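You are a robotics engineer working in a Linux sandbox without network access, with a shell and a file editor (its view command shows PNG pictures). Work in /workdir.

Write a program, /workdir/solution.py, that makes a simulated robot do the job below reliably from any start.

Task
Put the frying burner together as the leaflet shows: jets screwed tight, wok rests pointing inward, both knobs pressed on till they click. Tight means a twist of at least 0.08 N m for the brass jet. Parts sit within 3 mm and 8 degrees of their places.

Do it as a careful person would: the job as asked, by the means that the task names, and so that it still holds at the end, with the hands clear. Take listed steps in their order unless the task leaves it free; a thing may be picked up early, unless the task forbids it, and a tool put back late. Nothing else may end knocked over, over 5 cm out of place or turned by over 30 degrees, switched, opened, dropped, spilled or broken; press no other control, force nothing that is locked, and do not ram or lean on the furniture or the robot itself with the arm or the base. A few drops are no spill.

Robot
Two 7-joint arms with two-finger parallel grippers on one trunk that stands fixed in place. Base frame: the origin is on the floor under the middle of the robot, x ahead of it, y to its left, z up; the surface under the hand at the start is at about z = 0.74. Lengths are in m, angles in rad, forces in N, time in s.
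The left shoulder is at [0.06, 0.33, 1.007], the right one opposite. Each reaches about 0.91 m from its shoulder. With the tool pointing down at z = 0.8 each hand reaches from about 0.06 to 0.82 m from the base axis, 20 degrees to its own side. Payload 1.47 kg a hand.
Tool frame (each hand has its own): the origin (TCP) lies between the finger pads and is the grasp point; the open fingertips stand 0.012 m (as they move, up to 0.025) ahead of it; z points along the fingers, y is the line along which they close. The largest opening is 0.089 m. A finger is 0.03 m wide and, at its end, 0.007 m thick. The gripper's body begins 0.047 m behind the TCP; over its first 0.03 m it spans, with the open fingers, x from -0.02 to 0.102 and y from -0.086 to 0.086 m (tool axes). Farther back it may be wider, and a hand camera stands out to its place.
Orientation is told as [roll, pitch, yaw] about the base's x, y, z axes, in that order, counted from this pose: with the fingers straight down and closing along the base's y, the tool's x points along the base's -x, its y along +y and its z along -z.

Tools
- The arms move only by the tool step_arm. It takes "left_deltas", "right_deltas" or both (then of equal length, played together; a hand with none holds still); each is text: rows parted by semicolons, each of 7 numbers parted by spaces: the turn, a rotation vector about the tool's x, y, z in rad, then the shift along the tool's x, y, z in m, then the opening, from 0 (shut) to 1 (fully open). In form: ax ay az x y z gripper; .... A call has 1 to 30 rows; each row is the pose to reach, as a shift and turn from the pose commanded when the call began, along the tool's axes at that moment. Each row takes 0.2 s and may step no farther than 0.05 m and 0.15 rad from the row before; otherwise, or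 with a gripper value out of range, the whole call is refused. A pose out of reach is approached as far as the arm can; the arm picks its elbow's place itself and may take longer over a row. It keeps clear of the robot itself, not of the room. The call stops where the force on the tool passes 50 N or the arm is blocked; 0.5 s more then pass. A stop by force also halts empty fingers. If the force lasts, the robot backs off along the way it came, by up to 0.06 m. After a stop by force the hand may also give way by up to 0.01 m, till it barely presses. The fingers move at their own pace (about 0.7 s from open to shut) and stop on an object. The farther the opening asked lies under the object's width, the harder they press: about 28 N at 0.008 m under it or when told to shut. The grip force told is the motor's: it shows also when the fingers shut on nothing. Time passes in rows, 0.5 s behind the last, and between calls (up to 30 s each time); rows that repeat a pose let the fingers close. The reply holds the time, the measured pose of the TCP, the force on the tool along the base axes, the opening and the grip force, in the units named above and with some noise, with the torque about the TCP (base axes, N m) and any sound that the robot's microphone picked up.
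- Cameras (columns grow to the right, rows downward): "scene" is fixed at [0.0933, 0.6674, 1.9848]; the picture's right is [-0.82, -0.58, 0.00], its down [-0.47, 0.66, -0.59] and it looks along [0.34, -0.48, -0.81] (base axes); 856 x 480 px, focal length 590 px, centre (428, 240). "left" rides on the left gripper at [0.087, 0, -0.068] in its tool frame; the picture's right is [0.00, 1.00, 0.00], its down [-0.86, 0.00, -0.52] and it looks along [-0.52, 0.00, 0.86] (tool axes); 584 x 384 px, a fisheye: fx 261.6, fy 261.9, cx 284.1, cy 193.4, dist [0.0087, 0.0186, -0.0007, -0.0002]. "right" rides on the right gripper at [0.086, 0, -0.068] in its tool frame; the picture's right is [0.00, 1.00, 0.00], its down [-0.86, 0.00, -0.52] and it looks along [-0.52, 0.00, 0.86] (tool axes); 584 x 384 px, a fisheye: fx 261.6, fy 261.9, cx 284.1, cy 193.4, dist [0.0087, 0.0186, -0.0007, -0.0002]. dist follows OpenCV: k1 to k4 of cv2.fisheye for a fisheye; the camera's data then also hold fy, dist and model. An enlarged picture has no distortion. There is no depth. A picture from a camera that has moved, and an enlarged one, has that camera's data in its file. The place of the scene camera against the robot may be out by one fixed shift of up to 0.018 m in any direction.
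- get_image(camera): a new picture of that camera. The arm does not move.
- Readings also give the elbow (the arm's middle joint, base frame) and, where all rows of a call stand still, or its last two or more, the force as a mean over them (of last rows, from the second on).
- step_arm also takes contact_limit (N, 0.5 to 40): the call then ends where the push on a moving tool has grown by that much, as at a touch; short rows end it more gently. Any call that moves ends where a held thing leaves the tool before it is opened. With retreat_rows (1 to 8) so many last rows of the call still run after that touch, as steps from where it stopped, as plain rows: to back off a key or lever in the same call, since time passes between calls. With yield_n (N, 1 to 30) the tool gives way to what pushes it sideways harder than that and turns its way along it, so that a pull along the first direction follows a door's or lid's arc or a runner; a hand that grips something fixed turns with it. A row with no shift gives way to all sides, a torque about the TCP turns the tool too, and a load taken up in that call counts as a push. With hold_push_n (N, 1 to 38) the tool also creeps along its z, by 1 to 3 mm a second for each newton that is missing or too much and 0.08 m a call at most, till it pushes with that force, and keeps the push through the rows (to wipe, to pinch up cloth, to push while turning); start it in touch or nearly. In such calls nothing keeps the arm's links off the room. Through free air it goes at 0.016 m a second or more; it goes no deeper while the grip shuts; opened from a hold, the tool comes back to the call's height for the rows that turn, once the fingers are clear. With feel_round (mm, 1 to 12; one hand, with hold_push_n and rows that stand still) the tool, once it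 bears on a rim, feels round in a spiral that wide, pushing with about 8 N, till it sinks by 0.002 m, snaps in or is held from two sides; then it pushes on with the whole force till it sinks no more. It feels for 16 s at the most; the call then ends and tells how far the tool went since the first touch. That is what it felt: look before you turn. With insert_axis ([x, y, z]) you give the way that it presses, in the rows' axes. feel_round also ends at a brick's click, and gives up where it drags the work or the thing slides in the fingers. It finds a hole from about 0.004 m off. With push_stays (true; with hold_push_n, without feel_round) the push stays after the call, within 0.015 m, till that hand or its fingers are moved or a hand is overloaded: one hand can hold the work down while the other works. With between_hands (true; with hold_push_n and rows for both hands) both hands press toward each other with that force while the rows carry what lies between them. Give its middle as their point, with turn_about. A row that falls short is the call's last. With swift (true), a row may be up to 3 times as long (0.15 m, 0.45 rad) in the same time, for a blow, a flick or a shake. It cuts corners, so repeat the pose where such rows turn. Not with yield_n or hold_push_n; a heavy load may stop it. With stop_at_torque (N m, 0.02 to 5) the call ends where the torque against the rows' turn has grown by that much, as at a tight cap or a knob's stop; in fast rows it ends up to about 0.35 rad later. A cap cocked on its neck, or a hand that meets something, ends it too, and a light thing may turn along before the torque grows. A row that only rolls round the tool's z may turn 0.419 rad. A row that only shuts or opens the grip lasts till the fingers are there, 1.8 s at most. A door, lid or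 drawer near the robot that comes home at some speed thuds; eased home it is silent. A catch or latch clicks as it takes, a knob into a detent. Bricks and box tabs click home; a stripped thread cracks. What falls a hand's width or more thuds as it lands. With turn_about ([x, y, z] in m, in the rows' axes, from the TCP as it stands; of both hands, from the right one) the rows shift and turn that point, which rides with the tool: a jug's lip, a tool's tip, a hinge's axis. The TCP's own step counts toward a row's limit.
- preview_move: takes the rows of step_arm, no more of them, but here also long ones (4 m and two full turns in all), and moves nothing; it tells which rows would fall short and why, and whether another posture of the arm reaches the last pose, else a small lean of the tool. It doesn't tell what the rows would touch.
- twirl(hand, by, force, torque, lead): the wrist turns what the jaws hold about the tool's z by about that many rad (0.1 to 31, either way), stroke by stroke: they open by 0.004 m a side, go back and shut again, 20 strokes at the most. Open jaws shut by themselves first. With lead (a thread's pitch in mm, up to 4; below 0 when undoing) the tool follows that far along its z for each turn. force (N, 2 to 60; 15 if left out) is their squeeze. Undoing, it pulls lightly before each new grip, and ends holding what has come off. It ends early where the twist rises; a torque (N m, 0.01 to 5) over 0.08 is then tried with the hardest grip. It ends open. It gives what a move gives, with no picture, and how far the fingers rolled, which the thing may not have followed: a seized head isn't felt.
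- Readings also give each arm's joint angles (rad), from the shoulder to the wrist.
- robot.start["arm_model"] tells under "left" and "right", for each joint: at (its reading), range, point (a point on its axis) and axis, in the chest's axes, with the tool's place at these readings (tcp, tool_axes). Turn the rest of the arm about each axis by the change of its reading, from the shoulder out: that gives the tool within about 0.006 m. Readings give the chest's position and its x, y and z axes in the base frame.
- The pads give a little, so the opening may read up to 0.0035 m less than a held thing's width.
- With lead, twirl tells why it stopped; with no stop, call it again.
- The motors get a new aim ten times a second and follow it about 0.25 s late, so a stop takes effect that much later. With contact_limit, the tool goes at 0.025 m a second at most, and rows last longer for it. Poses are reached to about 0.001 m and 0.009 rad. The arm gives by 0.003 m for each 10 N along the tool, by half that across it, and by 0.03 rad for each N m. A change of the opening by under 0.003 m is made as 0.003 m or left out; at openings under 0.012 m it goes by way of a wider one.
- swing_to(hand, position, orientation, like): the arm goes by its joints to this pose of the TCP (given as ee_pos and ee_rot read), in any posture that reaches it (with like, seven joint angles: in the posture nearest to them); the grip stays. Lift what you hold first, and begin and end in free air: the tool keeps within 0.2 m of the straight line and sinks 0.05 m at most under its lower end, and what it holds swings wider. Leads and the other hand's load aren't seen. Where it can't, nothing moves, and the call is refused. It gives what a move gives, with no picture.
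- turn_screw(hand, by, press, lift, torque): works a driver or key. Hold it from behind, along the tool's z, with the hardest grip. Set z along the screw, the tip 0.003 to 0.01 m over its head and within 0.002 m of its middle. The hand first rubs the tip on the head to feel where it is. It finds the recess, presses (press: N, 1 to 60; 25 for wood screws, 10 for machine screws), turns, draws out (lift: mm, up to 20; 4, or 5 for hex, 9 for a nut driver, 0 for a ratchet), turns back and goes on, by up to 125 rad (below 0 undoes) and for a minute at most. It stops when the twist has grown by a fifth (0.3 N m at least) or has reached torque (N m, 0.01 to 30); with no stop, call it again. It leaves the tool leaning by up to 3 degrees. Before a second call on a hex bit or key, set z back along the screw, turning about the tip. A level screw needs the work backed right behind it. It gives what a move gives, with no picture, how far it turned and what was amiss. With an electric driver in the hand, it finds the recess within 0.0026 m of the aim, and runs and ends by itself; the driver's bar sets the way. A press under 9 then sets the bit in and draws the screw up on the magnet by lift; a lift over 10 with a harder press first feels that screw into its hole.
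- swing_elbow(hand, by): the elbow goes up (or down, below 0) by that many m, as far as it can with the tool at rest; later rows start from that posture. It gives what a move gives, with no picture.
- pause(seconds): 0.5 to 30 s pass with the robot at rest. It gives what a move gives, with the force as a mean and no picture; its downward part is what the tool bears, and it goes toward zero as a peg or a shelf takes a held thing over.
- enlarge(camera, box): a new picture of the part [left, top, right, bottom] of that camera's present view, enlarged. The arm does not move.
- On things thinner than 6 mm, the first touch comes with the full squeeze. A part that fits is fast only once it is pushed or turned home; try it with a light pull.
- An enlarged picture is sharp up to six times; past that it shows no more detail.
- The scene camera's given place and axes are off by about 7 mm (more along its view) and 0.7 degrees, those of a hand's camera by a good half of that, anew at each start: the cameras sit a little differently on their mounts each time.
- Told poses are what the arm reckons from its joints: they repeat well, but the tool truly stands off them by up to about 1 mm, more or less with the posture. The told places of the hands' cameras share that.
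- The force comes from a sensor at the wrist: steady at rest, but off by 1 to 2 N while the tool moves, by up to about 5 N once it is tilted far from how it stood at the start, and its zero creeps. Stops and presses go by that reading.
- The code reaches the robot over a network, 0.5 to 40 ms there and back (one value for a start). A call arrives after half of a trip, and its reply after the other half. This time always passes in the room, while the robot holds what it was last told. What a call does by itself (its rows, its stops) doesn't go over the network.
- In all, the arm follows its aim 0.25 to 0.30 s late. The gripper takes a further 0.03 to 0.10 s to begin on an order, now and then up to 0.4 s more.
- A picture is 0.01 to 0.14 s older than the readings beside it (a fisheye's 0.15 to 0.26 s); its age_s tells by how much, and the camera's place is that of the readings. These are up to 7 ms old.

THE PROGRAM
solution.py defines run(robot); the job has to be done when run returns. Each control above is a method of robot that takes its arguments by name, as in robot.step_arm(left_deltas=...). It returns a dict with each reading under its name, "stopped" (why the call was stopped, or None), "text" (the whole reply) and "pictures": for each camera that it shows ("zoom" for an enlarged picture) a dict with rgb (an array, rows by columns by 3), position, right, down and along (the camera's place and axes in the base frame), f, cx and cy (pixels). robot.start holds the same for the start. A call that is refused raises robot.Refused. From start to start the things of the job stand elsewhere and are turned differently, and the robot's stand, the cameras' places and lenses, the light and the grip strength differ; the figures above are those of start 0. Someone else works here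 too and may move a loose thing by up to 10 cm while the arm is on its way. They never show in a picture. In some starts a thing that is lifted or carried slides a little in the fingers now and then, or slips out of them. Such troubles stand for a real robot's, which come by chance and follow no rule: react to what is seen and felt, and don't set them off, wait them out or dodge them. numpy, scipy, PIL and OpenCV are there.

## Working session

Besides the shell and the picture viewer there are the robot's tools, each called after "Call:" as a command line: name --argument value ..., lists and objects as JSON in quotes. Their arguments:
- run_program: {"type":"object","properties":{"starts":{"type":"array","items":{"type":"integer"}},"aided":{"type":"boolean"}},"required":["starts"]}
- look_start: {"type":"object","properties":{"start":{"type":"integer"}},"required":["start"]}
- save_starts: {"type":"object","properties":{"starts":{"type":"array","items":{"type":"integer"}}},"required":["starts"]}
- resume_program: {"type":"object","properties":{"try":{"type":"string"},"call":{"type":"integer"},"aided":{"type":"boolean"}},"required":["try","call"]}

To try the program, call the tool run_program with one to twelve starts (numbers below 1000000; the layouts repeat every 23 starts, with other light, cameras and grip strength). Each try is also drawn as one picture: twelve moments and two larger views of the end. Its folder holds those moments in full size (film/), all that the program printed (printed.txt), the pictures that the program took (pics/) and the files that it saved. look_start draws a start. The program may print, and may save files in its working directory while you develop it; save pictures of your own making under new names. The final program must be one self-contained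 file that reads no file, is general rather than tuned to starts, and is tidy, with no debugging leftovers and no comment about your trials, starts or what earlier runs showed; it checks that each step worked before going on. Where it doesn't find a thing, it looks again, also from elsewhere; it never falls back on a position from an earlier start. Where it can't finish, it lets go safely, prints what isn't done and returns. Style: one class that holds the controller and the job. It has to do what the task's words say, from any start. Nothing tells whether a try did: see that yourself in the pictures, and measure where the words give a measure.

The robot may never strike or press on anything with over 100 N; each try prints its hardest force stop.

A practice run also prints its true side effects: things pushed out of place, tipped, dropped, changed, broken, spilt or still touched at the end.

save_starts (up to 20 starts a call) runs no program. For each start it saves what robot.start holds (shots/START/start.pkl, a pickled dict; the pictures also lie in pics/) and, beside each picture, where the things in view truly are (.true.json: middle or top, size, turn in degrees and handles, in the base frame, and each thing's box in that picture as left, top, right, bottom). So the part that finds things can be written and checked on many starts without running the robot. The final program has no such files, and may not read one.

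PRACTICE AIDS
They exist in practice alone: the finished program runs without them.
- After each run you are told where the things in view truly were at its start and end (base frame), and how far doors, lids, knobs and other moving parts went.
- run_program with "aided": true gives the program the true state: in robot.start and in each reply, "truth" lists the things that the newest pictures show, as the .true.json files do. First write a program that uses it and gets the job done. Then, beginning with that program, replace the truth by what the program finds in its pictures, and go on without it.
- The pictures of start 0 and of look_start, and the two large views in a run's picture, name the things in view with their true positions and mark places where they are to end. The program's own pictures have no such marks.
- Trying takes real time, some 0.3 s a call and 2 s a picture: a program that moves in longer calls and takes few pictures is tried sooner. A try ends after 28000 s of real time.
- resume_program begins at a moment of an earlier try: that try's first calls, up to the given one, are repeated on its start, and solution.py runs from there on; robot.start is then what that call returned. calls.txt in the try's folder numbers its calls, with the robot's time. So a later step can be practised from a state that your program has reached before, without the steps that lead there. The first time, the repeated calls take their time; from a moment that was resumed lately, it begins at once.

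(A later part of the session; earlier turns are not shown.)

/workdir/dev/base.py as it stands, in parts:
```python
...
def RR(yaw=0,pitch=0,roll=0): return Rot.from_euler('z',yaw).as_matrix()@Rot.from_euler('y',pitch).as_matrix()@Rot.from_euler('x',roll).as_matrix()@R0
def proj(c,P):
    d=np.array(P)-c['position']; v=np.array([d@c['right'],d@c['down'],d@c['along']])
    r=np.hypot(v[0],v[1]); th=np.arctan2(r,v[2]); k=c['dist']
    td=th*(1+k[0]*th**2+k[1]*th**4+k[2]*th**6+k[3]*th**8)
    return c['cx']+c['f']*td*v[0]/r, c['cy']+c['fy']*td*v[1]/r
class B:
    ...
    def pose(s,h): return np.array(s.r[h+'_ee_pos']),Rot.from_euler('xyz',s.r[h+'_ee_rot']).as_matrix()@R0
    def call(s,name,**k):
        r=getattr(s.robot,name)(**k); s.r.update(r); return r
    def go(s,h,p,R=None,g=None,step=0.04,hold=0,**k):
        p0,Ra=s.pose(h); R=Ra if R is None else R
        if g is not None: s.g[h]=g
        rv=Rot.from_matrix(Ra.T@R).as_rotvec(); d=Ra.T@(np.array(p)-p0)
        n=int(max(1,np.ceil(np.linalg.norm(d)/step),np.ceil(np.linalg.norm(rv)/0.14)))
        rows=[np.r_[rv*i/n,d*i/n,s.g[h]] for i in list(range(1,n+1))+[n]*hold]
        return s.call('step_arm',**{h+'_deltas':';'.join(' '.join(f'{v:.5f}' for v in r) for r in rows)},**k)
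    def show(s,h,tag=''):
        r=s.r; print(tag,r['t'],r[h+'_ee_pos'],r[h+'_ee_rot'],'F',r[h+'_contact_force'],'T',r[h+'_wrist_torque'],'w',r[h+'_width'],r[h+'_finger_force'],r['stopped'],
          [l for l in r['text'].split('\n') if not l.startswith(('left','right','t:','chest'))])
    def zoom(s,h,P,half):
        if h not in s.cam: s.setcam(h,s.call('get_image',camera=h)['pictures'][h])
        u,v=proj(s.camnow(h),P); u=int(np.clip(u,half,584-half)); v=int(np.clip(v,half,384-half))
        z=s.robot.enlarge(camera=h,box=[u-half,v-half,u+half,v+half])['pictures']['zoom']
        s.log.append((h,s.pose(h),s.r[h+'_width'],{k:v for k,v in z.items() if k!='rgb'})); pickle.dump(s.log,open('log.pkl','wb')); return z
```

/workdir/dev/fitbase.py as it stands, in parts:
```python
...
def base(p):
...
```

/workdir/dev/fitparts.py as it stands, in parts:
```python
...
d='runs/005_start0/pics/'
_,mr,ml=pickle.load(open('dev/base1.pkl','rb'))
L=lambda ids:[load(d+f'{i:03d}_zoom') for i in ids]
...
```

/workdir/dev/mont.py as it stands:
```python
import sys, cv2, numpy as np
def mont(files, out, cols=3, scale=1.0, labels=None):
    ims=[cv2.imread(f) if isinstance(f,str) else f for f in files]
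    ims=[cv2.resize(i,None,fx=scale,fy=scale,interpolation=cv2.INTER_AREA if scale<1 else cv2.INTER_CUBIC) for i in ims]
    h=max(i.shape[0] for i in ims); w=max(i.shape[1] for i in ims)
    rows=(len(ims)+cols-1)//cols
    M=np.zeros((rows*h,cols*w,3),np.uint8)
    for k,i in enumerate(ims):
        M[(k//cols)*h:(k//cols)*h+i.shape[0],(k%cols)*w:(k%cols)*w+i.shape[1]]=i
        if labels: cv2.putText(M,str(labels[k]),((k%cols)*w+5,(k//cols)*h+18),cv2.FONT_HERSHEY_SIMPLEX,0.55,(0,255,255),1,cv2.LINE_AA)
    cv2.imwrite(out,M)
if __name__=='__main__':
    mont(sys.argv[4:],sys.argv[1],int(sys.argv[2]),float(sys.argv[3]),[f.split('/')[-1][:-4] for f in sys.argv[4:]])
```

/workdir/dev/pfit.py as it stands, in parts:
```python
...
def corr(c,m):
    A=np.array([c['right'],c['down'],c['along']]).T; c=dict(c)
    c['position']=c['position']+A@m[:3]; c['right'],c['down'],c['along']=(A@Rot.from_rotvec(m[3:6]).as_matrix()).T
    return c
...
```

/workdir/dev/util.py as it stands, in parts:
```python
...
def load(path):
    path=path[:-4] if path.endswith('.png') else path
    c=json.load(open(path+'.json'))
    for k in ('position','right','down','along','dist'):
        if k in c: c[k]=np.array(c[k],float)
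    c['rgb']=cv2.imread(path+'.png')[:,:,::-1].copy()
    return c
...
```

View /workdir/pics/m.png

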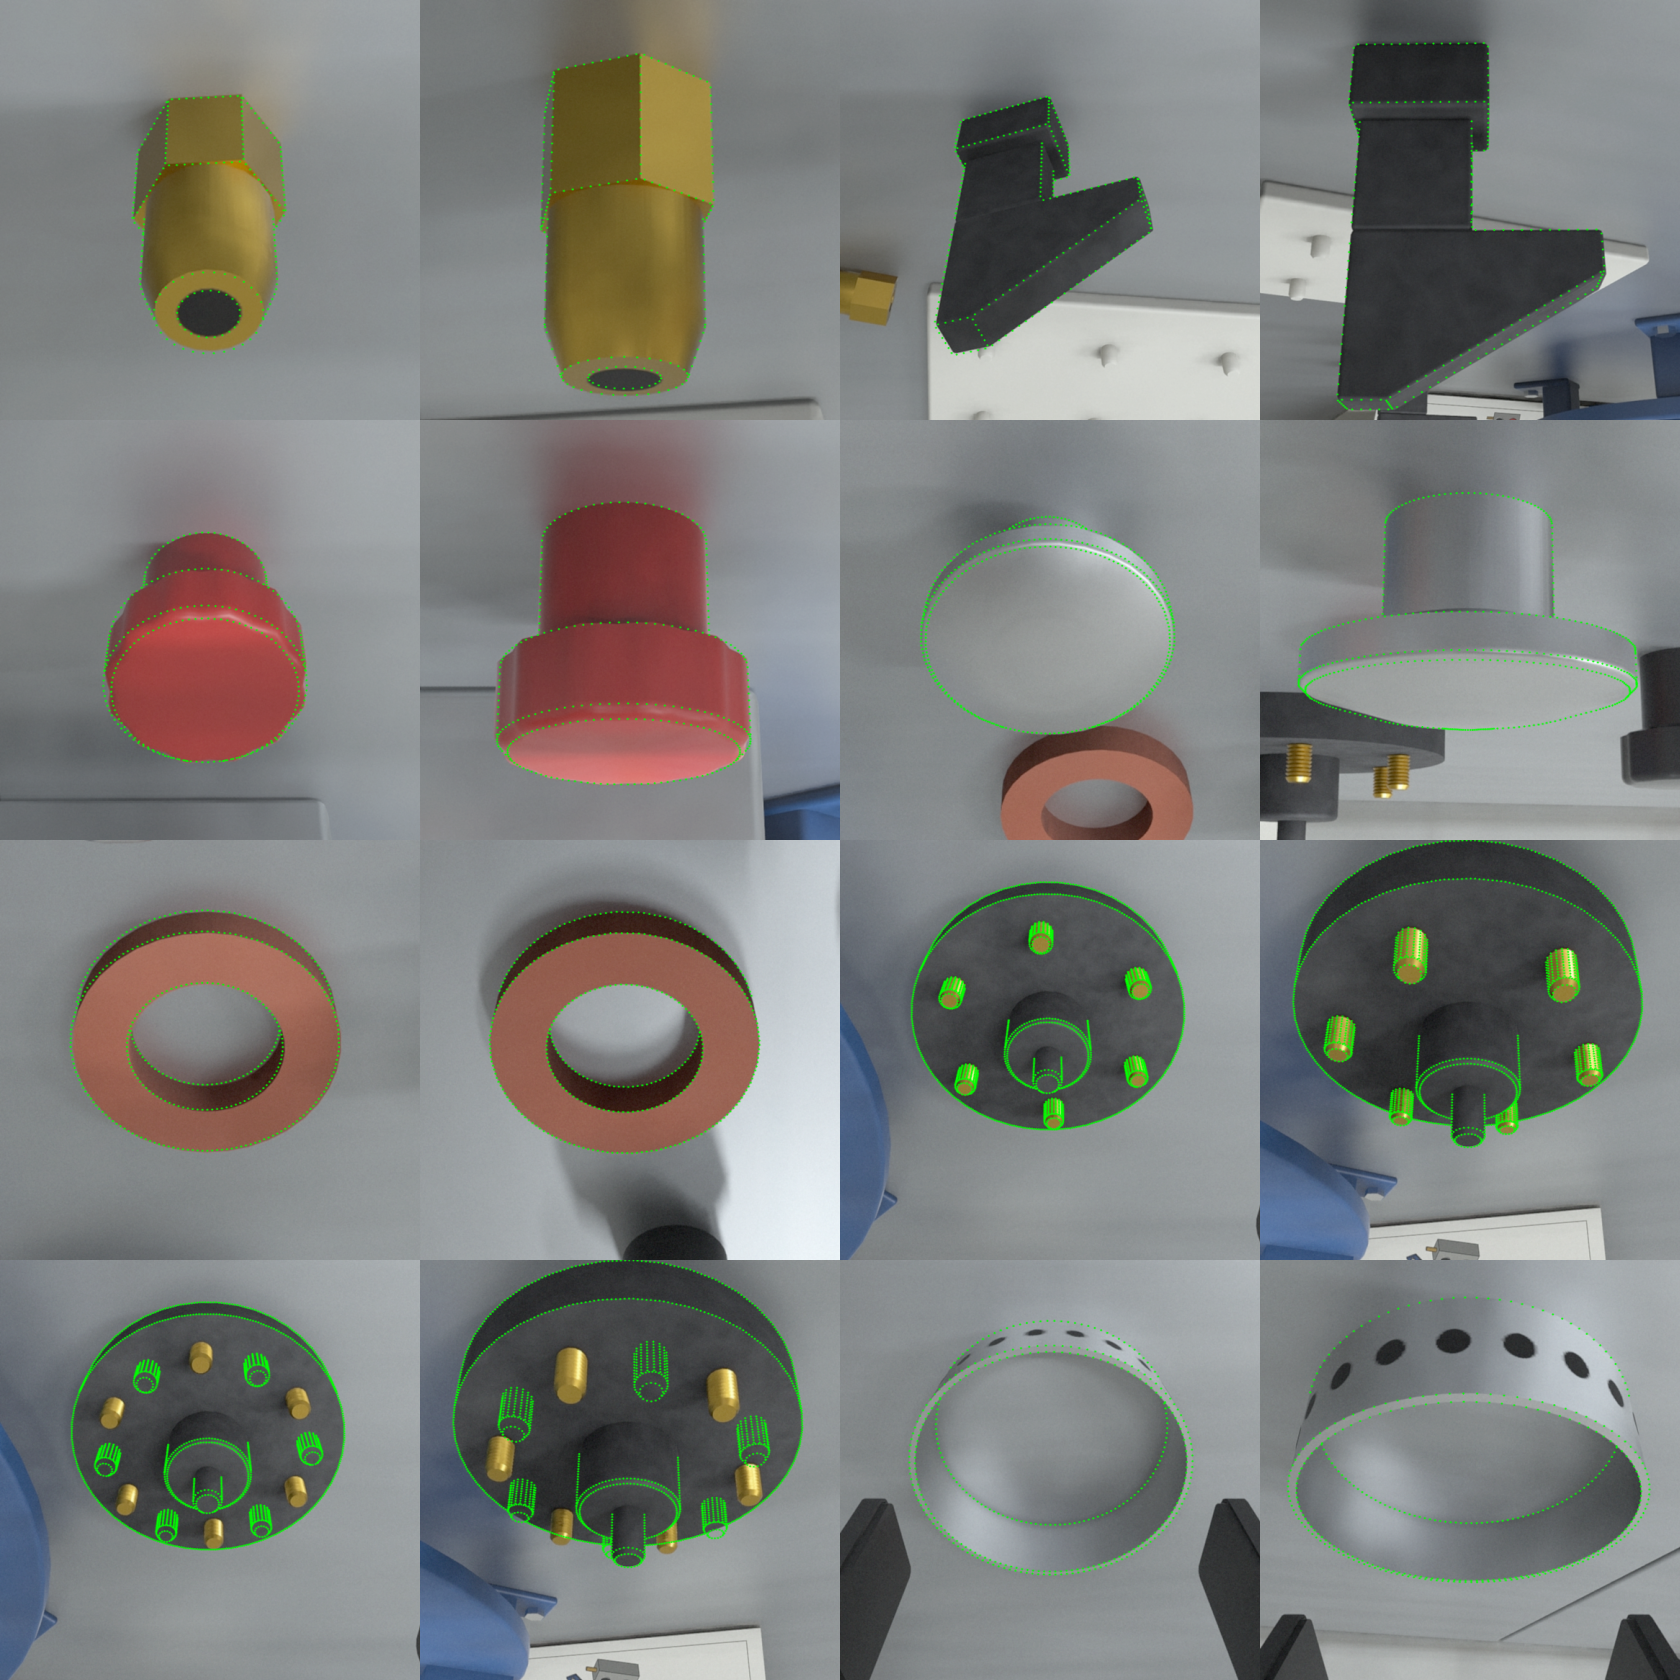

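```bash
cd /workdir
cat dev/base.py > solution.py; cat >> solution.py <<'E'
def tip(w): return np.sqrt(.055**2-(w/2-.009)**2)-.0297
def run(robot):
    b=B(robot); W=0.0887
    # side views of the right gripper with the left camera
    b.go('right',[0.45,-0.12,1.0],RR(-np.pi/2),g=0.3)
    b.go('left',[0.45,0.08,0.92],RR(-0.1)); b.go('left',[0.45,0.20,0.95],RR(2.5)); b.go('left',[0.45,0.12,0.90],RR(1.5*np.pi,-1.0))
    b.call('pause',seconds=0.5); b.zoom('left',[0.45,-0.12,1.04],110); b.show('right')
    b.go('right',[0.45,-0.12,1.0],RR(0),g=0.3)
    b.call('pause',seconds=0.5); b.zoom('left',[0.45,-0.12,1.04],130); b.show('right')
    b.go('right',[0.45,-0.12,1.0],RR(-np.pi/2),g=1)
    b.call('pause',seconds=0.5); b.zoom('left',[0.45,-0.12,1.04],110); b.show('right')
    b.go('left',[0.45,0.25,0.95],RR(2.5)); b.go('left',[0.45,0.2,0.9],RR(0.3))
    b.go('right',[0.35,-0.35,1.0],RR(0),g=1)
    def pick(h,xy,z,R,w,opn=0.012,under=0.010):
        b.go(h,[*xy,0.90],R,g=(w+opn)/W); b.go(h,[*xy,z+0.01],R); b.go(h,[*xy,z],R,hold=2); b.show(h,'at')
        b.go(h,[*xy,z],R,g=max(0,(w-under)/W),hold=3); b.show(h,'grip'); p=b.pose(h)[0]
        b.go(h,[*xy,0.90],R); b.call('pause',seconds=0.5); b.show(h,'lifted'); b.zoom(h,b.pose(h)[0]-[0,0,0.02],100 if w!=0.003 else 150)
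        return p[:2]-xy
    def put(h,xy,z,R,w,drop):
        b.go(h,[*xy,0.90],R); b.go(h,[*xy,z+drop+0.004],R,hold=2); b.show(h,'above')
        b.go(h,[*xy,z-0.003],R,contact_limit=5,step=0.002); b.show(h,f'down (want {z:.4f})')
        if b.pose(h)[0][2]>z+0.002:
            b.call('step_arm',**{h+'_deltas':';'.join([f'0 0 0 0 0 0 {b.g[h]}']*5)},hold_push_n=10,feel_round=3); b.show(h,'felt')
    def leave(h,w):
        p,R=b.pose(h); b.go(h,p,R,g=(w+0.008)/W,hold=3); b.show(h,'open'); b.go(h,[p[0],p[1],0.90],R)
    h='left'; C=np.array([0.6657,-0.0199])
    z=0.7425+tip(0.05); o=pick(h,np.array([0.5195,0.1861]),z,RR(0),0.05); put(h,C+o,z+0.05,RR(0),0.05,0.022); leave(h,0.05)
    z=0.741+0.018+tip(0.032); y=-0.983+np.pi/3; o=pick(h,np.array([0.6435,0.1679]),z,RR(y),0.032,0.008,0.016); put(h,C+o,z+0.058,RR(np.pi/6),0.032,0.014); leave(h,0.032)
    b.go(h,[0.62,0.0,0.92],RR(0)); b.call('pause',seconds=0.5); b.zoom(h,[*C,0.81],70)
    b.go(h,[0.4,0.35,1.0],RR(0.3))
    h='right'; C=np.array([0.6652,-0.0205])
    z=0.74+0.018+tip(0.016); o=pick(h,np.array([0.3687,-0.1777]),z,RR(-1.0),0.016)
    S=C+0.04*np.array([np.cos(-np.pi/2),np.sin(-np.pi/2)])
    b.go(h,[*(S+o),0.90],RR(-1.0)); b.go(h,[*(S+o),z+0.072+0.016],RR(-1.0),hold=2); b.show(h,'above')
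    b.go(h,[*(S+o),z+0.07],RR(-1.0),contact_limit=4,step=0.001); b.show(h,f'down (seated {z+0.072:.4f})')
    b.call('pause',seconds=0.5); b.zoom(h,[*S,0.83],50)
    b.call('step_arm',**{h+'_deltas':';'.join([f'0 0 0 0 0 0 {b.g[h]}']*5)},hold_push_n=5); b.show(h,'pushed')
    for k in range(4):
        r=b.call('twirl',hand=h,by=12.6,force=15,torque=0.12,lead=1.25); b.show(h,'twirl'); print([ (k,v) for k,v in r.items() if not k.startswith(('left','chest','text','truth'))][-6:])
        b.call('pause',seconds=0.5); b.zoom(h,[*S,0.83],50)
        if 'truth' in r: print([t for t in b.call('get_image',camera=h)['truth'] if t['centre'][2]>0.79])
        if r['stopped']: break
    b.g[h]=b.r[h+'_width']/W; p,R=b.pose(h); b.go(h,[p[0],p[1],0.92],R)
E
```

```text
(no output)
```

Call:
run_program --starts '[0]' --aided true

```text
start 0: the program ran to its end; ended at 100 s after 61 calls; force stops 0; side effects: none; picture: runs/006_start0/film.png
truly, at the start (base frame, m): fibre seal middle [0.519, 0.186, 0.744], turned -91.0 degrees; burner head middle [0.643, 0.168, 0.766], turned -56.0 degrees; flame spreader middle [0.445, 0.173, 0.755], turned -84.0 degrees; wind shield middle [0.601, 0.407, 0.76], turned -17.0 degrees; wok rest middle [0.394, -0.277, 0.781], turned -72.0 degrees; wok rest middle [0.64, -0.226, 0.781], turned -86.0 degrees; wok rest middle [0.811, -0.35, 0.781], turned 18.0 degrees; wok rest middle [0.515, -0.427, 0.781], turned -148.0 degrees; brass jet middle [0.724, -0.251, 0.755], turned 45.0 degrees; brass jet middle [0.722, -0.481, 0.755], turned -43.0 degrees; brass jet middle [0.368, -0.177, 0.755], turned -176.0 degrees; brass jet middle [0.469, -0.354, 0.748], turned -13.0 degrees; brass jet middle [0.744, -0.209,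 0.755], turned -112.0 degrees; brass jet middle [0.365, -0.385, 0.755], turned 6.0 degrees; red valve knob middle [0.425, 0.005, 0.756], turned -73.0 degrees; black valve knob middle [0.513, 0.252, 0.756], turned 85.0 degrees
truly, at the end (base frame, m): fibre seal middle [0.666, -0.02, 0.794], turned -90.0 degrees; burner head middle [0.665, -0.02, 0.824], turned -28.0 degrees; flame spreader middle [0.445, 0.173, 0.755], turned -84.0 degrees; wind shield middle [0.601, 0.407, 0.76], turned -17.0 degrees; wok rest middle [0.394, -0.277, 0.781], turned -72.0 degrees; wok rest middle [0.64, -0.226, 0.781], turned -86.0 degrees; wok rest middle [0.811, -0.35, 0.781], turned 18.0 degrees; wok rest middle [0.515, -0.427, 0.781], turned -148.0 degrees; brass jet middle [0.724, -0.251, 0.755], turned 45.0 degrees; brass jet middle [0.722, -0.481, 0.755], turned -43.0 degrees; brass jet middle [0.415, -0.224, 0.755], turned 178.0 degrees; brass jet middle [0.469, -0.354, 0.748], turned -13.0 degrees; brass jet middle [0.744, -0.209, 0.755], turned -112.0 degrees; brass jet middle [0.365, -0.385, 0.755], turned 6.0 degrees; red valve knob middle [0.425, 0.005, 0.756], turned -73.0 degrees; black valve knob middle [0.513, 0.252, 0.756], turned 85.0 degrees
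 lies on the row's line, as far along as the tool got ["stopped in row 15 (left hand): the force on the tool changed by as much as was asked; the commanded pose now lies on the row's line, as far along as the tool got"]
open 49.3 [0.6661, -0.0201, 0.8155] [0.002, -0.002, 0.005] F [0.2, -0.4, 0.1] T [0.06, 0.03, -0.01] w 0.0583 0.0 None []
at 56.2 [0.6439, 0.1682, 0.7842] [0.004, 0.005, 0.061] F [0.1, -0.3, 0.1] T [0.05, 0.02, -0.01] w 0.0405 0.2 None []
grip 57.5 [0.6431, 0.1679, 0.7838] [-0.006, -0.002, 0.063] F [1.7, 0.8, 0.1] T [-0.24, -0.03, 0.08] w 0.0315 28.0 None []
lifted 60.5 [0.6438, 0.1672, 0.9007] [0.002, -0.002, 0.068] F [0.1, 0.0, -6.7] T [-0.01, 0.01, -0.01] w 0.0315 27.8 None []
above 64.6 [0.6655, -0.0195, 0.8592] [0.002, 0.002, 0.522] F [0.2, -0.3, -6.8] T [0.04, 0.03, -0.01] w 0.0315 27.6 None []
down (want 0.8419) 67.3 [0.6658, -0.0201, 0.8416] [0.0, 0.002, 0.522] F [-0.3, 0.5, -2.3] T [-0.04, 0.05, -0.01] w 0.0315 28.1 None []
open 70.5 [0.6661, -0.0203, 0.8409] [0.002, 0.002, 0.522] F [0.1, -0.2, 0.3] T [0.02, 0.02, -0.01] w 0.0401 0.1 None []
at 82.1 [0.3686, -0.1784, 0.7834] [0.005, 0.0, -1.002] F [0.0, 0.1, 0.0] T [-0.02, -0.01, 0.0] w 0.0283 0.0 None []
grip 83.5 [0.3686, -0.177, 0.7832] [0.0, 0.0, -0.998] F [0.1, 0.2, 0.2] T [-0.02, 0.02, 0.0] w 0.0068 0.0 None []
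lifted 85.7 [0.3688, -0.1783, 0.9] [0.0, 0.0, -0.999] F [0.0, 0.0, -0.1] T [-0.01, 0.01, 0.0] w 0.0068 0.1 None []
above 89.0 [0.6649, -0.0598, 0.8704] [0.0, 0.0, -0.999] F [0.1, 0.1, 0.0] T [-0.01, 0.0, 0.0] w 0.0068 0.0 None []
down (seated 0.8553) 93.2 [0.665, -0.0602, 0.8536] [0.0, 0.0, -0.999] F [-0.1, 0.0, 0.1] T [0.0, -0.02, 0.0] w 0.0068 0.1 None []
pushed 95.9 [0.6658, -0.0597, 0.8483] [0.003, -0.001, -0.998] F [-1.9, -0.8, 5.4] T [-0.06, 0.03, 0.0] w 0.0072 0.3 None []
twirl 97.7 [0.6651, -0.06, 0.8485] [0.003, -0.001, -0.998] F [-0.6, 0.1, 1.1] T [-0.03, -0.03, 0.0] w 0.0 20.6 the grip shut on nothing ['fingers rolled: 0.0', 'strokes: 0', 'stopped: the grip shut on nothing']
[('right_finger_force', 20.6), ('right_joint angles', [0.618, 0.81, -0.309, 1.237, 0.246, 1.127, -1.848]), ('right_elbow', [0.27, -0.1999, 1.173]), ('fingers rolled', 0.0), ('strokes', 0), ('pictures', {})]
[{'name': 'fibre seal', 'centre': [0.666, -0.02, 0.794], 'size': [0.051, 0.051, 0.008], 'yaw': -90.0, 'tilt': 0, 'foot_top_z': [0.79, 0.798]}, {'name': 'burner head', 'centre': [0.665, -0.02, 0.824], 'size': [0.108, 0.108, 0.052], 'yaw': -28.0, 'tilt': 0, 'foot_top_z': [0.798, 0.85]}]
```

```bash
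cd /workdir; sed 's/the commanded pose now lies on the row.s line, as far along as the tool got//g' runs/006_start0/printed.txt | cut -c1-520;  python3 dev/mont.py pics/m.png 4 0.72 runs/006_start0/pics/*zoom.png
```

```text
 13.9 [0.4497, -0.1199, 0.9996] [-0.005, -0.002, -1.569] F [0.0, 0.0, 0.1] T [0.0, -0.01, 0.0] w 0.0268 0.0 None []
 18.0 [0.45, -0.1203, 1.0003] [0.001, 0.0, -0.004] F [-0.1, 0.2, 0.1] T [-0.03, -0.01, 0.0] w 0.0268 0.1 None []
 22.0 [0.4498, -0.1197, 1.0004] [0.005, -0.002, -1.567] F [0.0, 0.2, 0.0] T [-0.04, 0.0, 0.0] w 0.0883 0.1 None []
at 36.6 [0.5188, 0.1867, 0.7655] [0.0, -0.002, 0.0] F [0.3, -0.2, 0.4] T [0.03, 0.05, -0.01] w 0.0619 0.1 None []
grip 37.9 [0.5193, 0.1858, 0.7654] [0.0, -0.002, 0.0] F [0.3, 0.1, 0.6] T [-0.01, 0.07, -0.01] w 0.0507 27.0 None []
lifted 40.3 [0.5203, 0.1858, 0.8996] [0.0, 0.003, 0.007] F [0.2, -0.1, -0.1] T [0.01, 0.03, -0.01] w 0.0507 26.9 None []
above 43.9 [0.665, -0.0208, 0.842] [-0.003, 0.005, -0.004] F [-0.1, -0.3, 0.0] T [0.04, -0.01, -0.01] w 0.0507 26.7 None []
down (want 0.8154) 47.7 [0.6661, -0.0201, 0.8154] [0.002, -0.002, 0.005] F [0.0, -0.2, 0.8] T [0.03, 0.02, 0.0] w 0.0507 26.8 stopped in row 15 (left hand): the force on the tool changed by as much as was asked;  ["stopped in row 15 (left hand): the force on the tool changed by as much as was asked; "]
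open 49.3 [0.6661, -0.0201, 0.8155] [0.002, -0.002, 0.005] F [0.2, -0.4, 0.1] T [0.06, 0.03, -0.01] w 0.0583 0.0 None []
at 56.2 [0.6439, 0.1682, 0.7842] [0.004, 0.005, 0.061] F [0.1, -0.3, 0.1] T [0.05, 0.02, -0.01] w 0.0405 0.2 None []
grip 57.5 [0.6431, 0.1679, 0.7838] [-0.006, -0.002, 0.063] F [1.7, 0.8, 0.1] T [-0.24, -0.03, 0.08] w 0.0315 28.0 None []
lifted 60.5 [0.6438, 0.1672, 0.9007] [0.002, -0.002, 0.068] F [0.1, 0.0, -6.7] T [-0.01, 0.01, -0.01] w 0.0315 27.8 None []
above 64.6 [0.6655, -0.0195, 0.8592] [0.002, 0.002, 0.522] F [0.2, -0.3, -6.8] T [0.04, 0.03, -0.01] w 0.0315 27.6 None []
down (want 0.8419) 67.3 [0.6658, -0.0201, 0.8416] [0.0, 0.002, 0.522] F [-0.3, 0.5, -2.3] T [-0.04, 0.05, -0.01] w 0.0315 28.1 None []
open 70.5 [0.6661, -0.0203, 0.8409] [0.002, 0.002, 0.522] F [0.1, -0.2, 0.3] T [0.02, 0.02, -0.01] w 0.0401 0.1 None []
at 82.1 [0.3686, -0.1784, 0.7834] [0.005, 0.0, -1.002] F [0.0, 0.1, 0.0] T [-0.02, -0.01, 0.0] w 0.0283 0.0 None []
grip 83.5 [0.3686, -0.177, 0.7832] [0.0, 0.0, -0.998] F [0.1, 0.2, 0.2] T [-0.02, 0.02, 0.0] w 0.0068 0.0 None []
lifted 85.7 [0.3688, -0.1783, 0.9] [0.0, 0.0, -0.999] F [0.0, 0.0, -0.1] T [-0.01, 0.01, 0.0] w 0.0068 0.1 None []
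above 89.0 [0.6649, -0.0598, 0.8704] [0.0, 0.0, -0.999] F [0.1, 0.1, 0.0] T [-0.01, 0.0, 0.0] w 0.0068 0.0 None []
down (seated 0.8553) 93.2 [0.665, -0.0602, 0.8536] [0.0, 0.0, -0.999] F [-0.1, 0.0, 0.1] T [0.0, -0.02, 0.0] w 0.0068 0.1 None []
pushed 95.9 [0.6658, -0.0597, 0.8483] [0.003, -0.001, -0.998] F [-1.9, -0.8, 5.4] T [-0.06, 0.03, 0.0] w 0.0072 0.3 None []
twirl 97.7 [0.6651, -0.06, 0.8485] [0.003, -0.001, -0.998] F [-0.6, 0.1, 1.1] T [-0.03, -0.03, 0.0] w 0.0 20.6 the grip shut on nothing ['fingers rolled: 0.0', 'strokes: 0', 'stopped: the grip shut on nothing']
[('right_finger_force', 20.6), ('right_joint angles', [0.618, 0.81, -0.309, 1.237, 0.246, 1.127, -1.848]), ('right_elbow', [0.27, -0.1999, 1.173]), ('fingers rolled', 0.0), ('strokes', 0), ('pictures', {})]
[{'name': 'fibre seal', 'centre': [0.666, -0.02, 0.794], 'size': [0.051, 0.051, 0.008], 'yaw': -90.0, 'tilt': 0, 'foot_top_z': [0.79, 0.798]}, {'name': 'burner head', 'centre': [0.665, -0.02, 0.824], 'size': [0.108, 0.108, 0.052], 'yaw': -28.0, 'tilt': 0, 'foot_top_z': [0.798, 0.85]}]
```

View /workdir/pics/m.png

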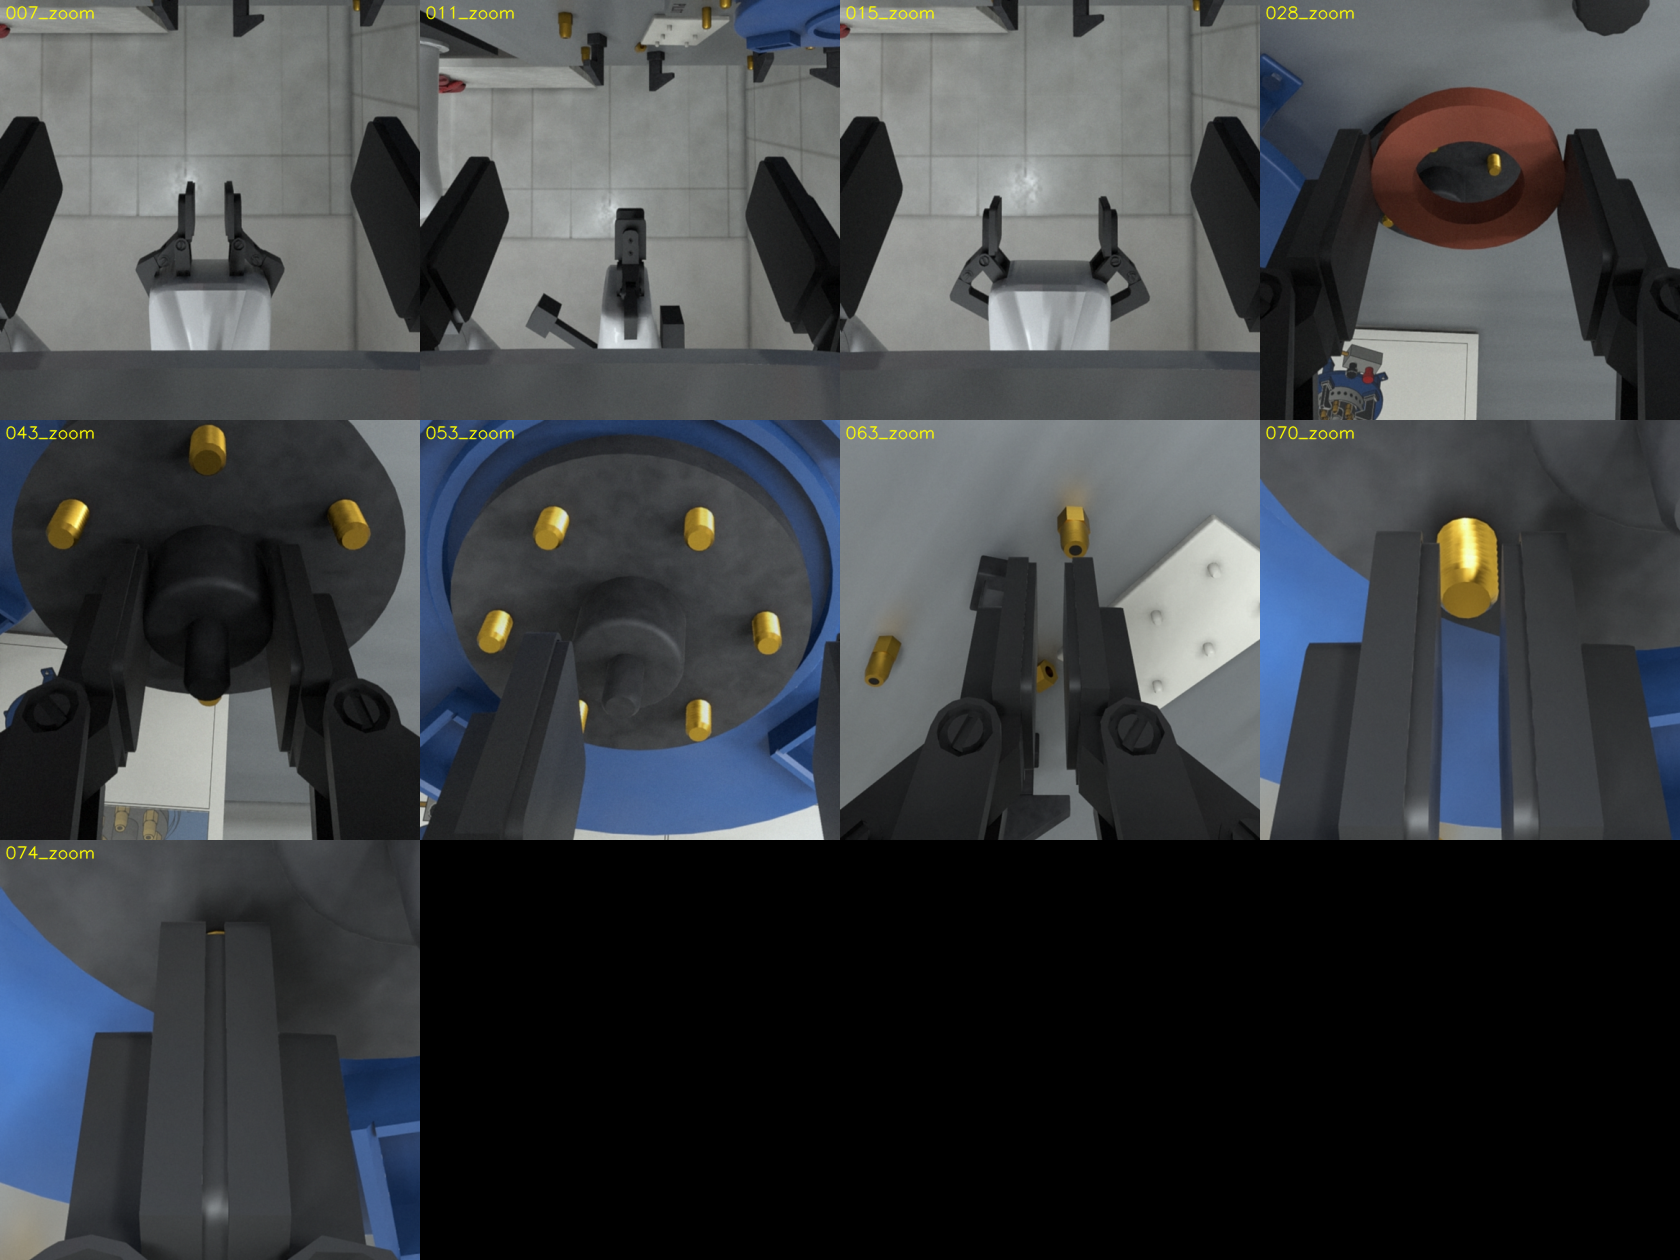

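```bash
cd /workdir; sed -n '36,48p' runs/006_start0/calls.txt | tr '\n' ';'; python3 - <<'E'
import sys; sys.path.insert(0,'dev')
from pfit import *
_,mr,ml=pickle.load(open('dev/base1.pkl','rb'))
ims=[]
for i,y in ((7,-0.12),(15,-0.12),(11,-0.12)):
    c=corr(load(f'runs/006_start0/pics/{i:03d}_zoom'),ml)
    Z,X=np.meshgrid(np.arange(1.13,0.96,-0.0004),np.arange(0.33,0.57,0.0004),indexing='ij')
    uv=proj(c,np.stack([X,np.full_like(X,y),Z],-1)).astype(np.float32)
    o=cv2.remap(c['rgb'],uv[...,0],uv[...,1],cv2.INTER_CUBIC)[:,:,::-1]; o=(255*(o/255.)**0.6).astype(np.uint8).copy()
    for k in range(-120,121,10):
        u=int((k+120)/0.4); cv2.line(o,(u,0),(u,424),(0,200,0) if k%50==0 else (90,160,90),1) if k%20==0 or k%50==0 else 0
    for k in range(-40,131,20):
        v=int((130-k)/0.4); cv2.line(o,(0,v),(599,v),(0,200,0) if k==0 else (90,160,90),1); cv2.putText(o,str(k),(2,v-2),0,0.4,(0,0,255))
    ims.append(o)
mont(ims,'pics/m.png',3)
E
cat dev/base.py > solution.py; cat >> solution.py <<'E'
import time
def tip(w): return np.sqrt(.055**2-(w/2-.009)**2)-.0297
def run(robot):
    b=B(robot); W=0.0887
    oc=b.call
    def call(name,**k):
        t=time.time(); s=b.r['t']; r=oc(name,**k); tm.append((name,round(time.time()-t,2),round(b.r['t']-s,1))); return r
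    tm=[]; b.call=call
    def true(h,name,near):
        T=[t for t in b.call('get_image',camera=h)['truth'] if name in t['name']]
        t=min(T,key=lambda t:np.linalg.norm(np.array(t['centre'][:2])-near)); print('   true',t['name'],t['centre'],t['yaw'],t['tilt']); return t
    def pick(h,xy,z,R,w,name,opn=0.012,under=0.010,ref=None):
        ref=xy if ref is None else ref
        b.go(h,[*xy,0.90],R,g=(w+opn)/W); b.go(h,[*xy,z+0.05],R); t=true(h,name,xy)
        if np.linalg.norm(t['centre'][:2]-ref)>0.004: xy=xy+t['centre'][:2]-ref; b.go(h,[*xy,z+0.05],R)
        b.go(h,[*xy,z],R,hold=2)
        b.go(h,[*xy,z],R,g=max(0,(w-under)/W),hold=3); b.show(h,'grip'); p=b.pose(h)[0]
        b.go(h,[*xy,0.93],R); b.call('pause',seconds=0.5); b.show(h,'lifted'); b.zoom(h,b.pose(h)[0]-[0,0,0.02],100 if w!=0.003 else 170); true(h,name,xy)
        return p[:2]-xy
    def put(h,xy,z,R,w,drop,lim=5):
        b.go(h,[*xy,0.93],R); b.go(h,[*xy,z+drop+0.004],R,hold=2)
        b.go(h,[*xy,z-0.003],R,contact_limit=lim,step=0.002); b.show(h,f'down (want {z:.4f})')
    def leave(h,w,name):
        p,R=b.pose(h); b.go(h,p,R,g=(w+0.008)/W,hold=3); b.go(h,[p[0],p[1],0.93],R); true(h,name,p[:2])
    h='right'; C=np.array([0.6652,-0.0205])
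    z=0.74+0.018+tip(0.016); o=pick(h,np.array([0.3687,-0.1777]),z,RR(-1.0),0.016,'jet')
    S=C+0.04*np.array([np.cos(-np.pi/2+.03),np.sin(-np.pi/2+.03)])
    b.go(h,[*(S+o),0.90],RR(-1.0)); b.go(h,[*(S+o),z+0.072+0.016],RR(-1.0),hold=2); b.show(h,'above')
    b.go(h,[*(S+o),z+0.07],RR(-1.0),contact_limit=4,step=0.001); b.show(h,f'down (seated {z+0.072:.4f})')
    b.call('pause',seconds=0.5); b.zoom(h,[*S,0.83],50); true(h,'jet',S)
    b.call('step_arm',**{h+'_deltas':';'.join([f'0 0 0 0 0 0 {b.g[h]}']*5)},hold_push_n=5); b.show(h,'pushed')
    for k in range(4):
        r=b.call('twirl',hand=h,by=9.4,force=15,torque=0.12,lead=1.25); b.show(h,'twirl')
        b.call('pause',seconds=0.5); b.zoom(h,[*S,0.83],50); true(h,'jet',S)
        if r['stopped'] and 'twist' in r['stopped']: break
    b.g[h]=b.r[h+'_width']/W; p,R=b.pose(h); b.go(h,[p[0],p[1],0.92],R)
    # red knob
    z=0.74+0.018+tip(0.034); o=pick(h,np.array([0.4260,0.0037]),z,RR(-0.1),0.034,'red'); put(h,C+[-0.148,0.027]+o,z+0.036,RR(-0.1),0.034,0.018)
    for f in (10,20,30):
        b.call('step_arm',**{h+'_deltas':';'.join([f'0 0 0 0 0 0 {b.g[h]}']*8)},hold_push_n=f); b.show(h,f'pushed {f}')
    leave(h,0.034,'red')
    # rest
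    y=1.8937-np.pi; f=np.array([0.3976,-0.2888])
    z=0.74+0.045+tip(0.012); o=pick(h,f,z,RR(y),0.012,'rest',ref=np.array([0.394,-0.277])); a=-3*np.pi/4
    put(h,C+0.1*np.array([np.cos(a),np.sin(a)]),z+0.05,RR(a),0.012,0.012); leave(h,0.012,'rest')
    b.go(h,[0.35,-0.35,1.0],RR(0),g=1)
    h='left'; C=np.array([0.6657,-0.0199])
    z=0.741+0.016+tip(0.05); o=pick(h,np.array([0.4452,0.1737]),z,RR(0),0.05,'spreader'); put(h,C+o,z+0.094,RR(0),0.05,0.016); leave(h,0.05,'spreader')
    z=0.741+0.02+tip(0.003); R=RR(np.pi/2); o=pick(h,np.array([0.602-0.0714,0.4075]),z,R,0.003,'shield',ref=np.array([0.601,0.407]))
    b.go(h,[0.55,0.3,0.95],R); b.go(h,[*(C-[0.0714,0]),0.95],R)
    b.call('pause',seconds=0.5); b.zoom(h,b.pose(h)[0]+[0.05,0,-0.02],170)
    print(tm)
E
```

```text
36 64.6 s step_arm;37 67.3 s step_arm;38 70.5 s step_arm;39 71.5 s step_arm;40 73.0 s step_arm;41 74.0 s pause;42 74.1 s enlarge;43 77.6 s step_arm;44 79.8 s step_arm;45 80.9 s step_arm;46 82.1 s step_arm;47 83.5 s step_arm;48 84.6 s step_arm;
```

View /workdir/pics/m.png

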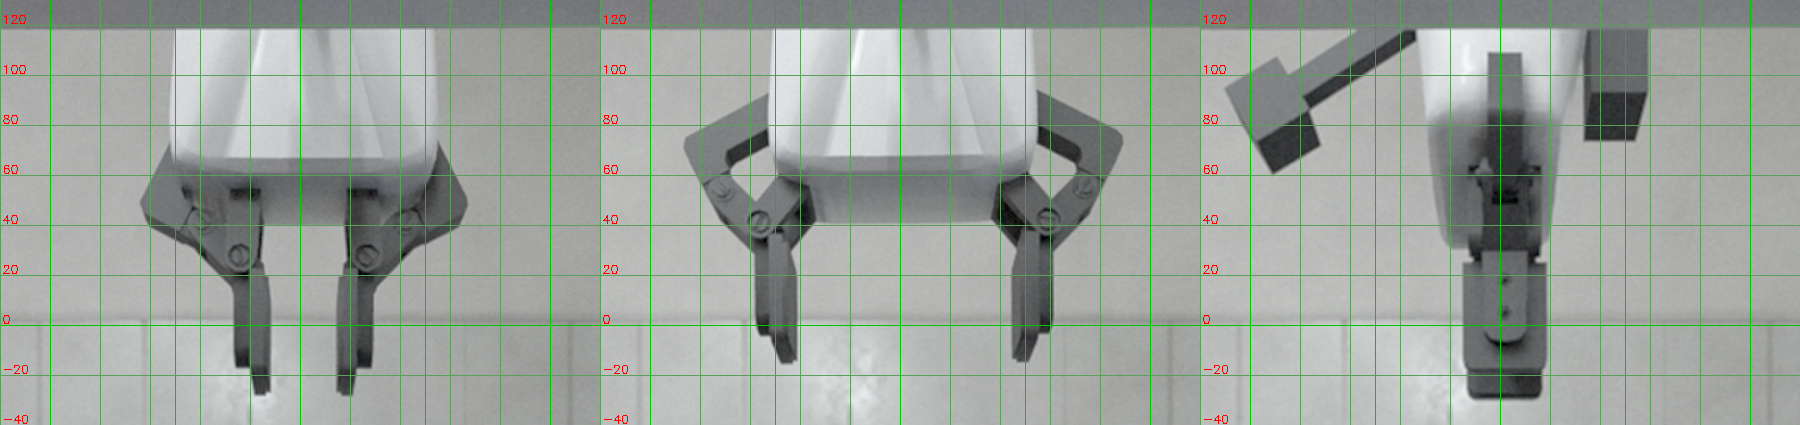

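Call:
resume_program --try "runs/006_start0" --call 43 --aided true

```text
start 0: the program ran to its end; ended at 191 s after 97 calls; force stops 0; side effects: burner shield is still touched; picture: runs/007_start0/film.png
truly, at the start (base frame, m): fibre seal middle [0.519, 0.186, 0.744], turned -91.0 degrees; burner head middle [0.643, 0.168, 0.766], turned -56.0 degrees; flame spreader middle [0.445, 0.173, 0.755], turned -84.0 degrees; wind shield middle [0.601, 0.407, 0.76], turned -17.0 degrees; wok rest middle [0.394, -0.277, 0.781], turned -72.0 degrees; wok rest middle [0.64, -0.226, 0.781], turned -86.0 degrees; wok rest middle [0.811, -0.35, 0.781], turned 18.0 degrees; wok rest middle [0.515, -0.427, 0.781], turned -148.0 degrees; brass jet middle [0.724, -0.251, 0.755], turned 45.0 degrees; brass jet middle [0.722, -0.481, 0.755], turned -43.0 degrees; brass jet middle [0.368, -0.177, 0.755], turned -176.0 degrees; brass jet middle [0.469, -0.354, 0.748], turned -13.0 degrees; brass jet middle [0.744, -0.209, 0.755], turned -112.0 degrees; brass jet middle [0.365, -0.385, 0.755], turned 6.0 degrees; red valve knob middle [0.425, 0.005, 0.756], turned -73.0 degrees; black valve knob middle [0.513, 0.252, 0.756], turned 85.0 degrees
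truly, at the end (base frame, m): burner head middle [0.665, -0.02, 0.824], turned -26.0 degrees; flame spreader middle [0.665, -0.02, 0.849], turned -83.0 degrees; wind shield middle [0.664, -0.02, 0.923], turned -17.0 degrees; wok rest middle [0.603, -0.082, 0.831], turned -135.0 degrees; wok rest middle [0.64, -0.226, 0.781], turned -86.0 degrees; wok rest middle [0.811, -0.35, 0.781], turned 18.0 degrees; wok rest middle [0.515, -0.427, 0.781], turned -148.0 degrees; brass jet middle [0.724, -0.251, 0.755], turned 45.0 degrees; brass jet middle [0.722, -0.481, 0.755], turned -43.0 degrees; brass jet middle [0.415, -0.224, 0.755], turned 178.0 degrees; brass jet middle [0.469, -0.354, 0.748], turned -13.0 degrees; brass jet middle [0.744, -0.209, 0.755], turned -112.0 degrees; brass jet middle [0.365, -0.385, 0.755], turned 6.0 degrees; red valve knob middle [0.517, 0.007, 0.792], turned -72.0 degrees; black valve knob middle [0.513, 0.252, 0.756], turned 85.0 degrees; jet rack middle [0.525, -0.254, 0.748], turned -95.0 degrees
der [0.665, -0.02, 0.849] -83.0 0
   true wind shield [0.601, 0.407, 0.76] -17.0 0
grip 183.7 [0.5309, 0.4074, 0.7859] [-0.002, 0.001, 1.574] F [-0.3, -0.3, 0.5] T [0.06, 0.04, 0.01] w 0.0044 26.2 None []
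lifted 186.3 [0.5305, 0.4076, 0.9301] [0.007, 0.002, 1.571] F [0.2, -0.5, -2.0] T [0.09, 0.17, 0.0] w 0.0044 26.3 None []
   true wind shield [0.601, 0.407, 0.904] -17.0 1
[('step_arm', 2.17, 2.2), ('step_arm', 0.99, 0.9), ('get_image', 1.41, 0.0), ('step_arm', 1.62, 1.5), ('step_arm', 1.33, 1.3), ('step_arm', 2.06, 1.5), ('pause', 1.02, 1.0), ('get_image', 1.29, 0.0), ('get_image', 1.16, 0.0), ('step_arm', 2.21, 2.7), ('step_arm', 1.78, 1.2), ('step_arm', 3.87, 4.3), ('pause', 1.47, 1.1), ('get_image', 1.1, 0.0), ('step_arm', 2.68, 1.6), ('twirl', 5.54, 2.1), ('pause', 2.67, 1.0), ('get_image', 1.37, 0.0), ('twirl', 5.88, 2.2), ('pause', 3.53, 1.0), ('get_image', 1.26, 0.0), ('twirl', 7.23, 2.1), ('pause', 4.4, 1.1), ('get_image', 1.46, 0.0), ('twirl', 8.24, 2.1), ('pause', 3.93, 1.1), ('get_image', 1.41, 0.0), ('step_arm', 2.61, 1.2), ('step_arm', 2.98, 2.0), ('step_arm', 2.25, 1.2), ('get_image', 1.49, 0.0), ('step_arm', 1.81, 1.4), ('step_arm', 2.08, 1.3), ('step_arm', 2.29, 1.5), ('pause', 1.19, 1.1), ('get_image', 1.12, 0.0), ('step_arm', 1.65, 1.2), ('step_arm', 2.43, 1.6), ('step_arm', 5.12, 3.3), ('step_arm', 3.67, 2.2), ('step_arm', 4.25, 2.2), ('step_arm', 3.27, 2.1), ('step_arm', 2.84, 2.4), ('step_arm', 2.11, 1.5), ('get_image', 1.26, 0.0), ('step_arm', 2.71, 2.4), ('step_arm', 0.78, 0.7), ('get_image', 1.51, 0.0), ('step_arm', 1.44, 1.4), ('step_arm', 1.86, 1.4), ('step_arm', 2.62, 1.2), ('pause', 1.57, 1.0), ('get_image', 1.25, 0.0), ('step_arm', 4.17, 2.3), ('step_arm', 2.54, 1.3), ('step_arm', 4.64, 2.7), ('step_arm', 2.34, 1.6), ('step_arm', 1.05, 1.0), ('get_image', 1.35, 0.0), ('step_arm', 4.64, 4.1), ('step_arm', 2.91, 2.5), ('step_arm', 2.62, 1.8), ('get_image', 1.36, 0.0), ('step_arm', 1.66, 1.4), ('step_arm', 2.03, 1.3), ('step_arm', 2.12, 1.4), ('pause',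 1.54, 1.0), ('get_image', 1.31, 0.0), ('get_image', 1.12, 0.0), ('step_arm', 3.69, 2.5), ('step_arm', 2.55, 1.1), ('step_arm', 6.77, 2.8), ('step_arm', 2.92, 1.5), ('step_arm', 1.69, 1.0), ('get_image', 1.62, 0.0), ('step_arm', 6.8, 4.0), ('step_arm', 2.35, 0.9), ('get_image', 2.03, 0.0), ('step_arm', 3.41, 2.2), ('step_arm', 2.93, 1.4), ('step_arm', 3.62, 1.6), ('pause', 1.61, 1.0), ('get_image', 1.29, 0.0), ('step_arm', 2.06, 1.3), ('step_arm', 4.35, 2.5), ('pause', 2.14, 1.0)]
```

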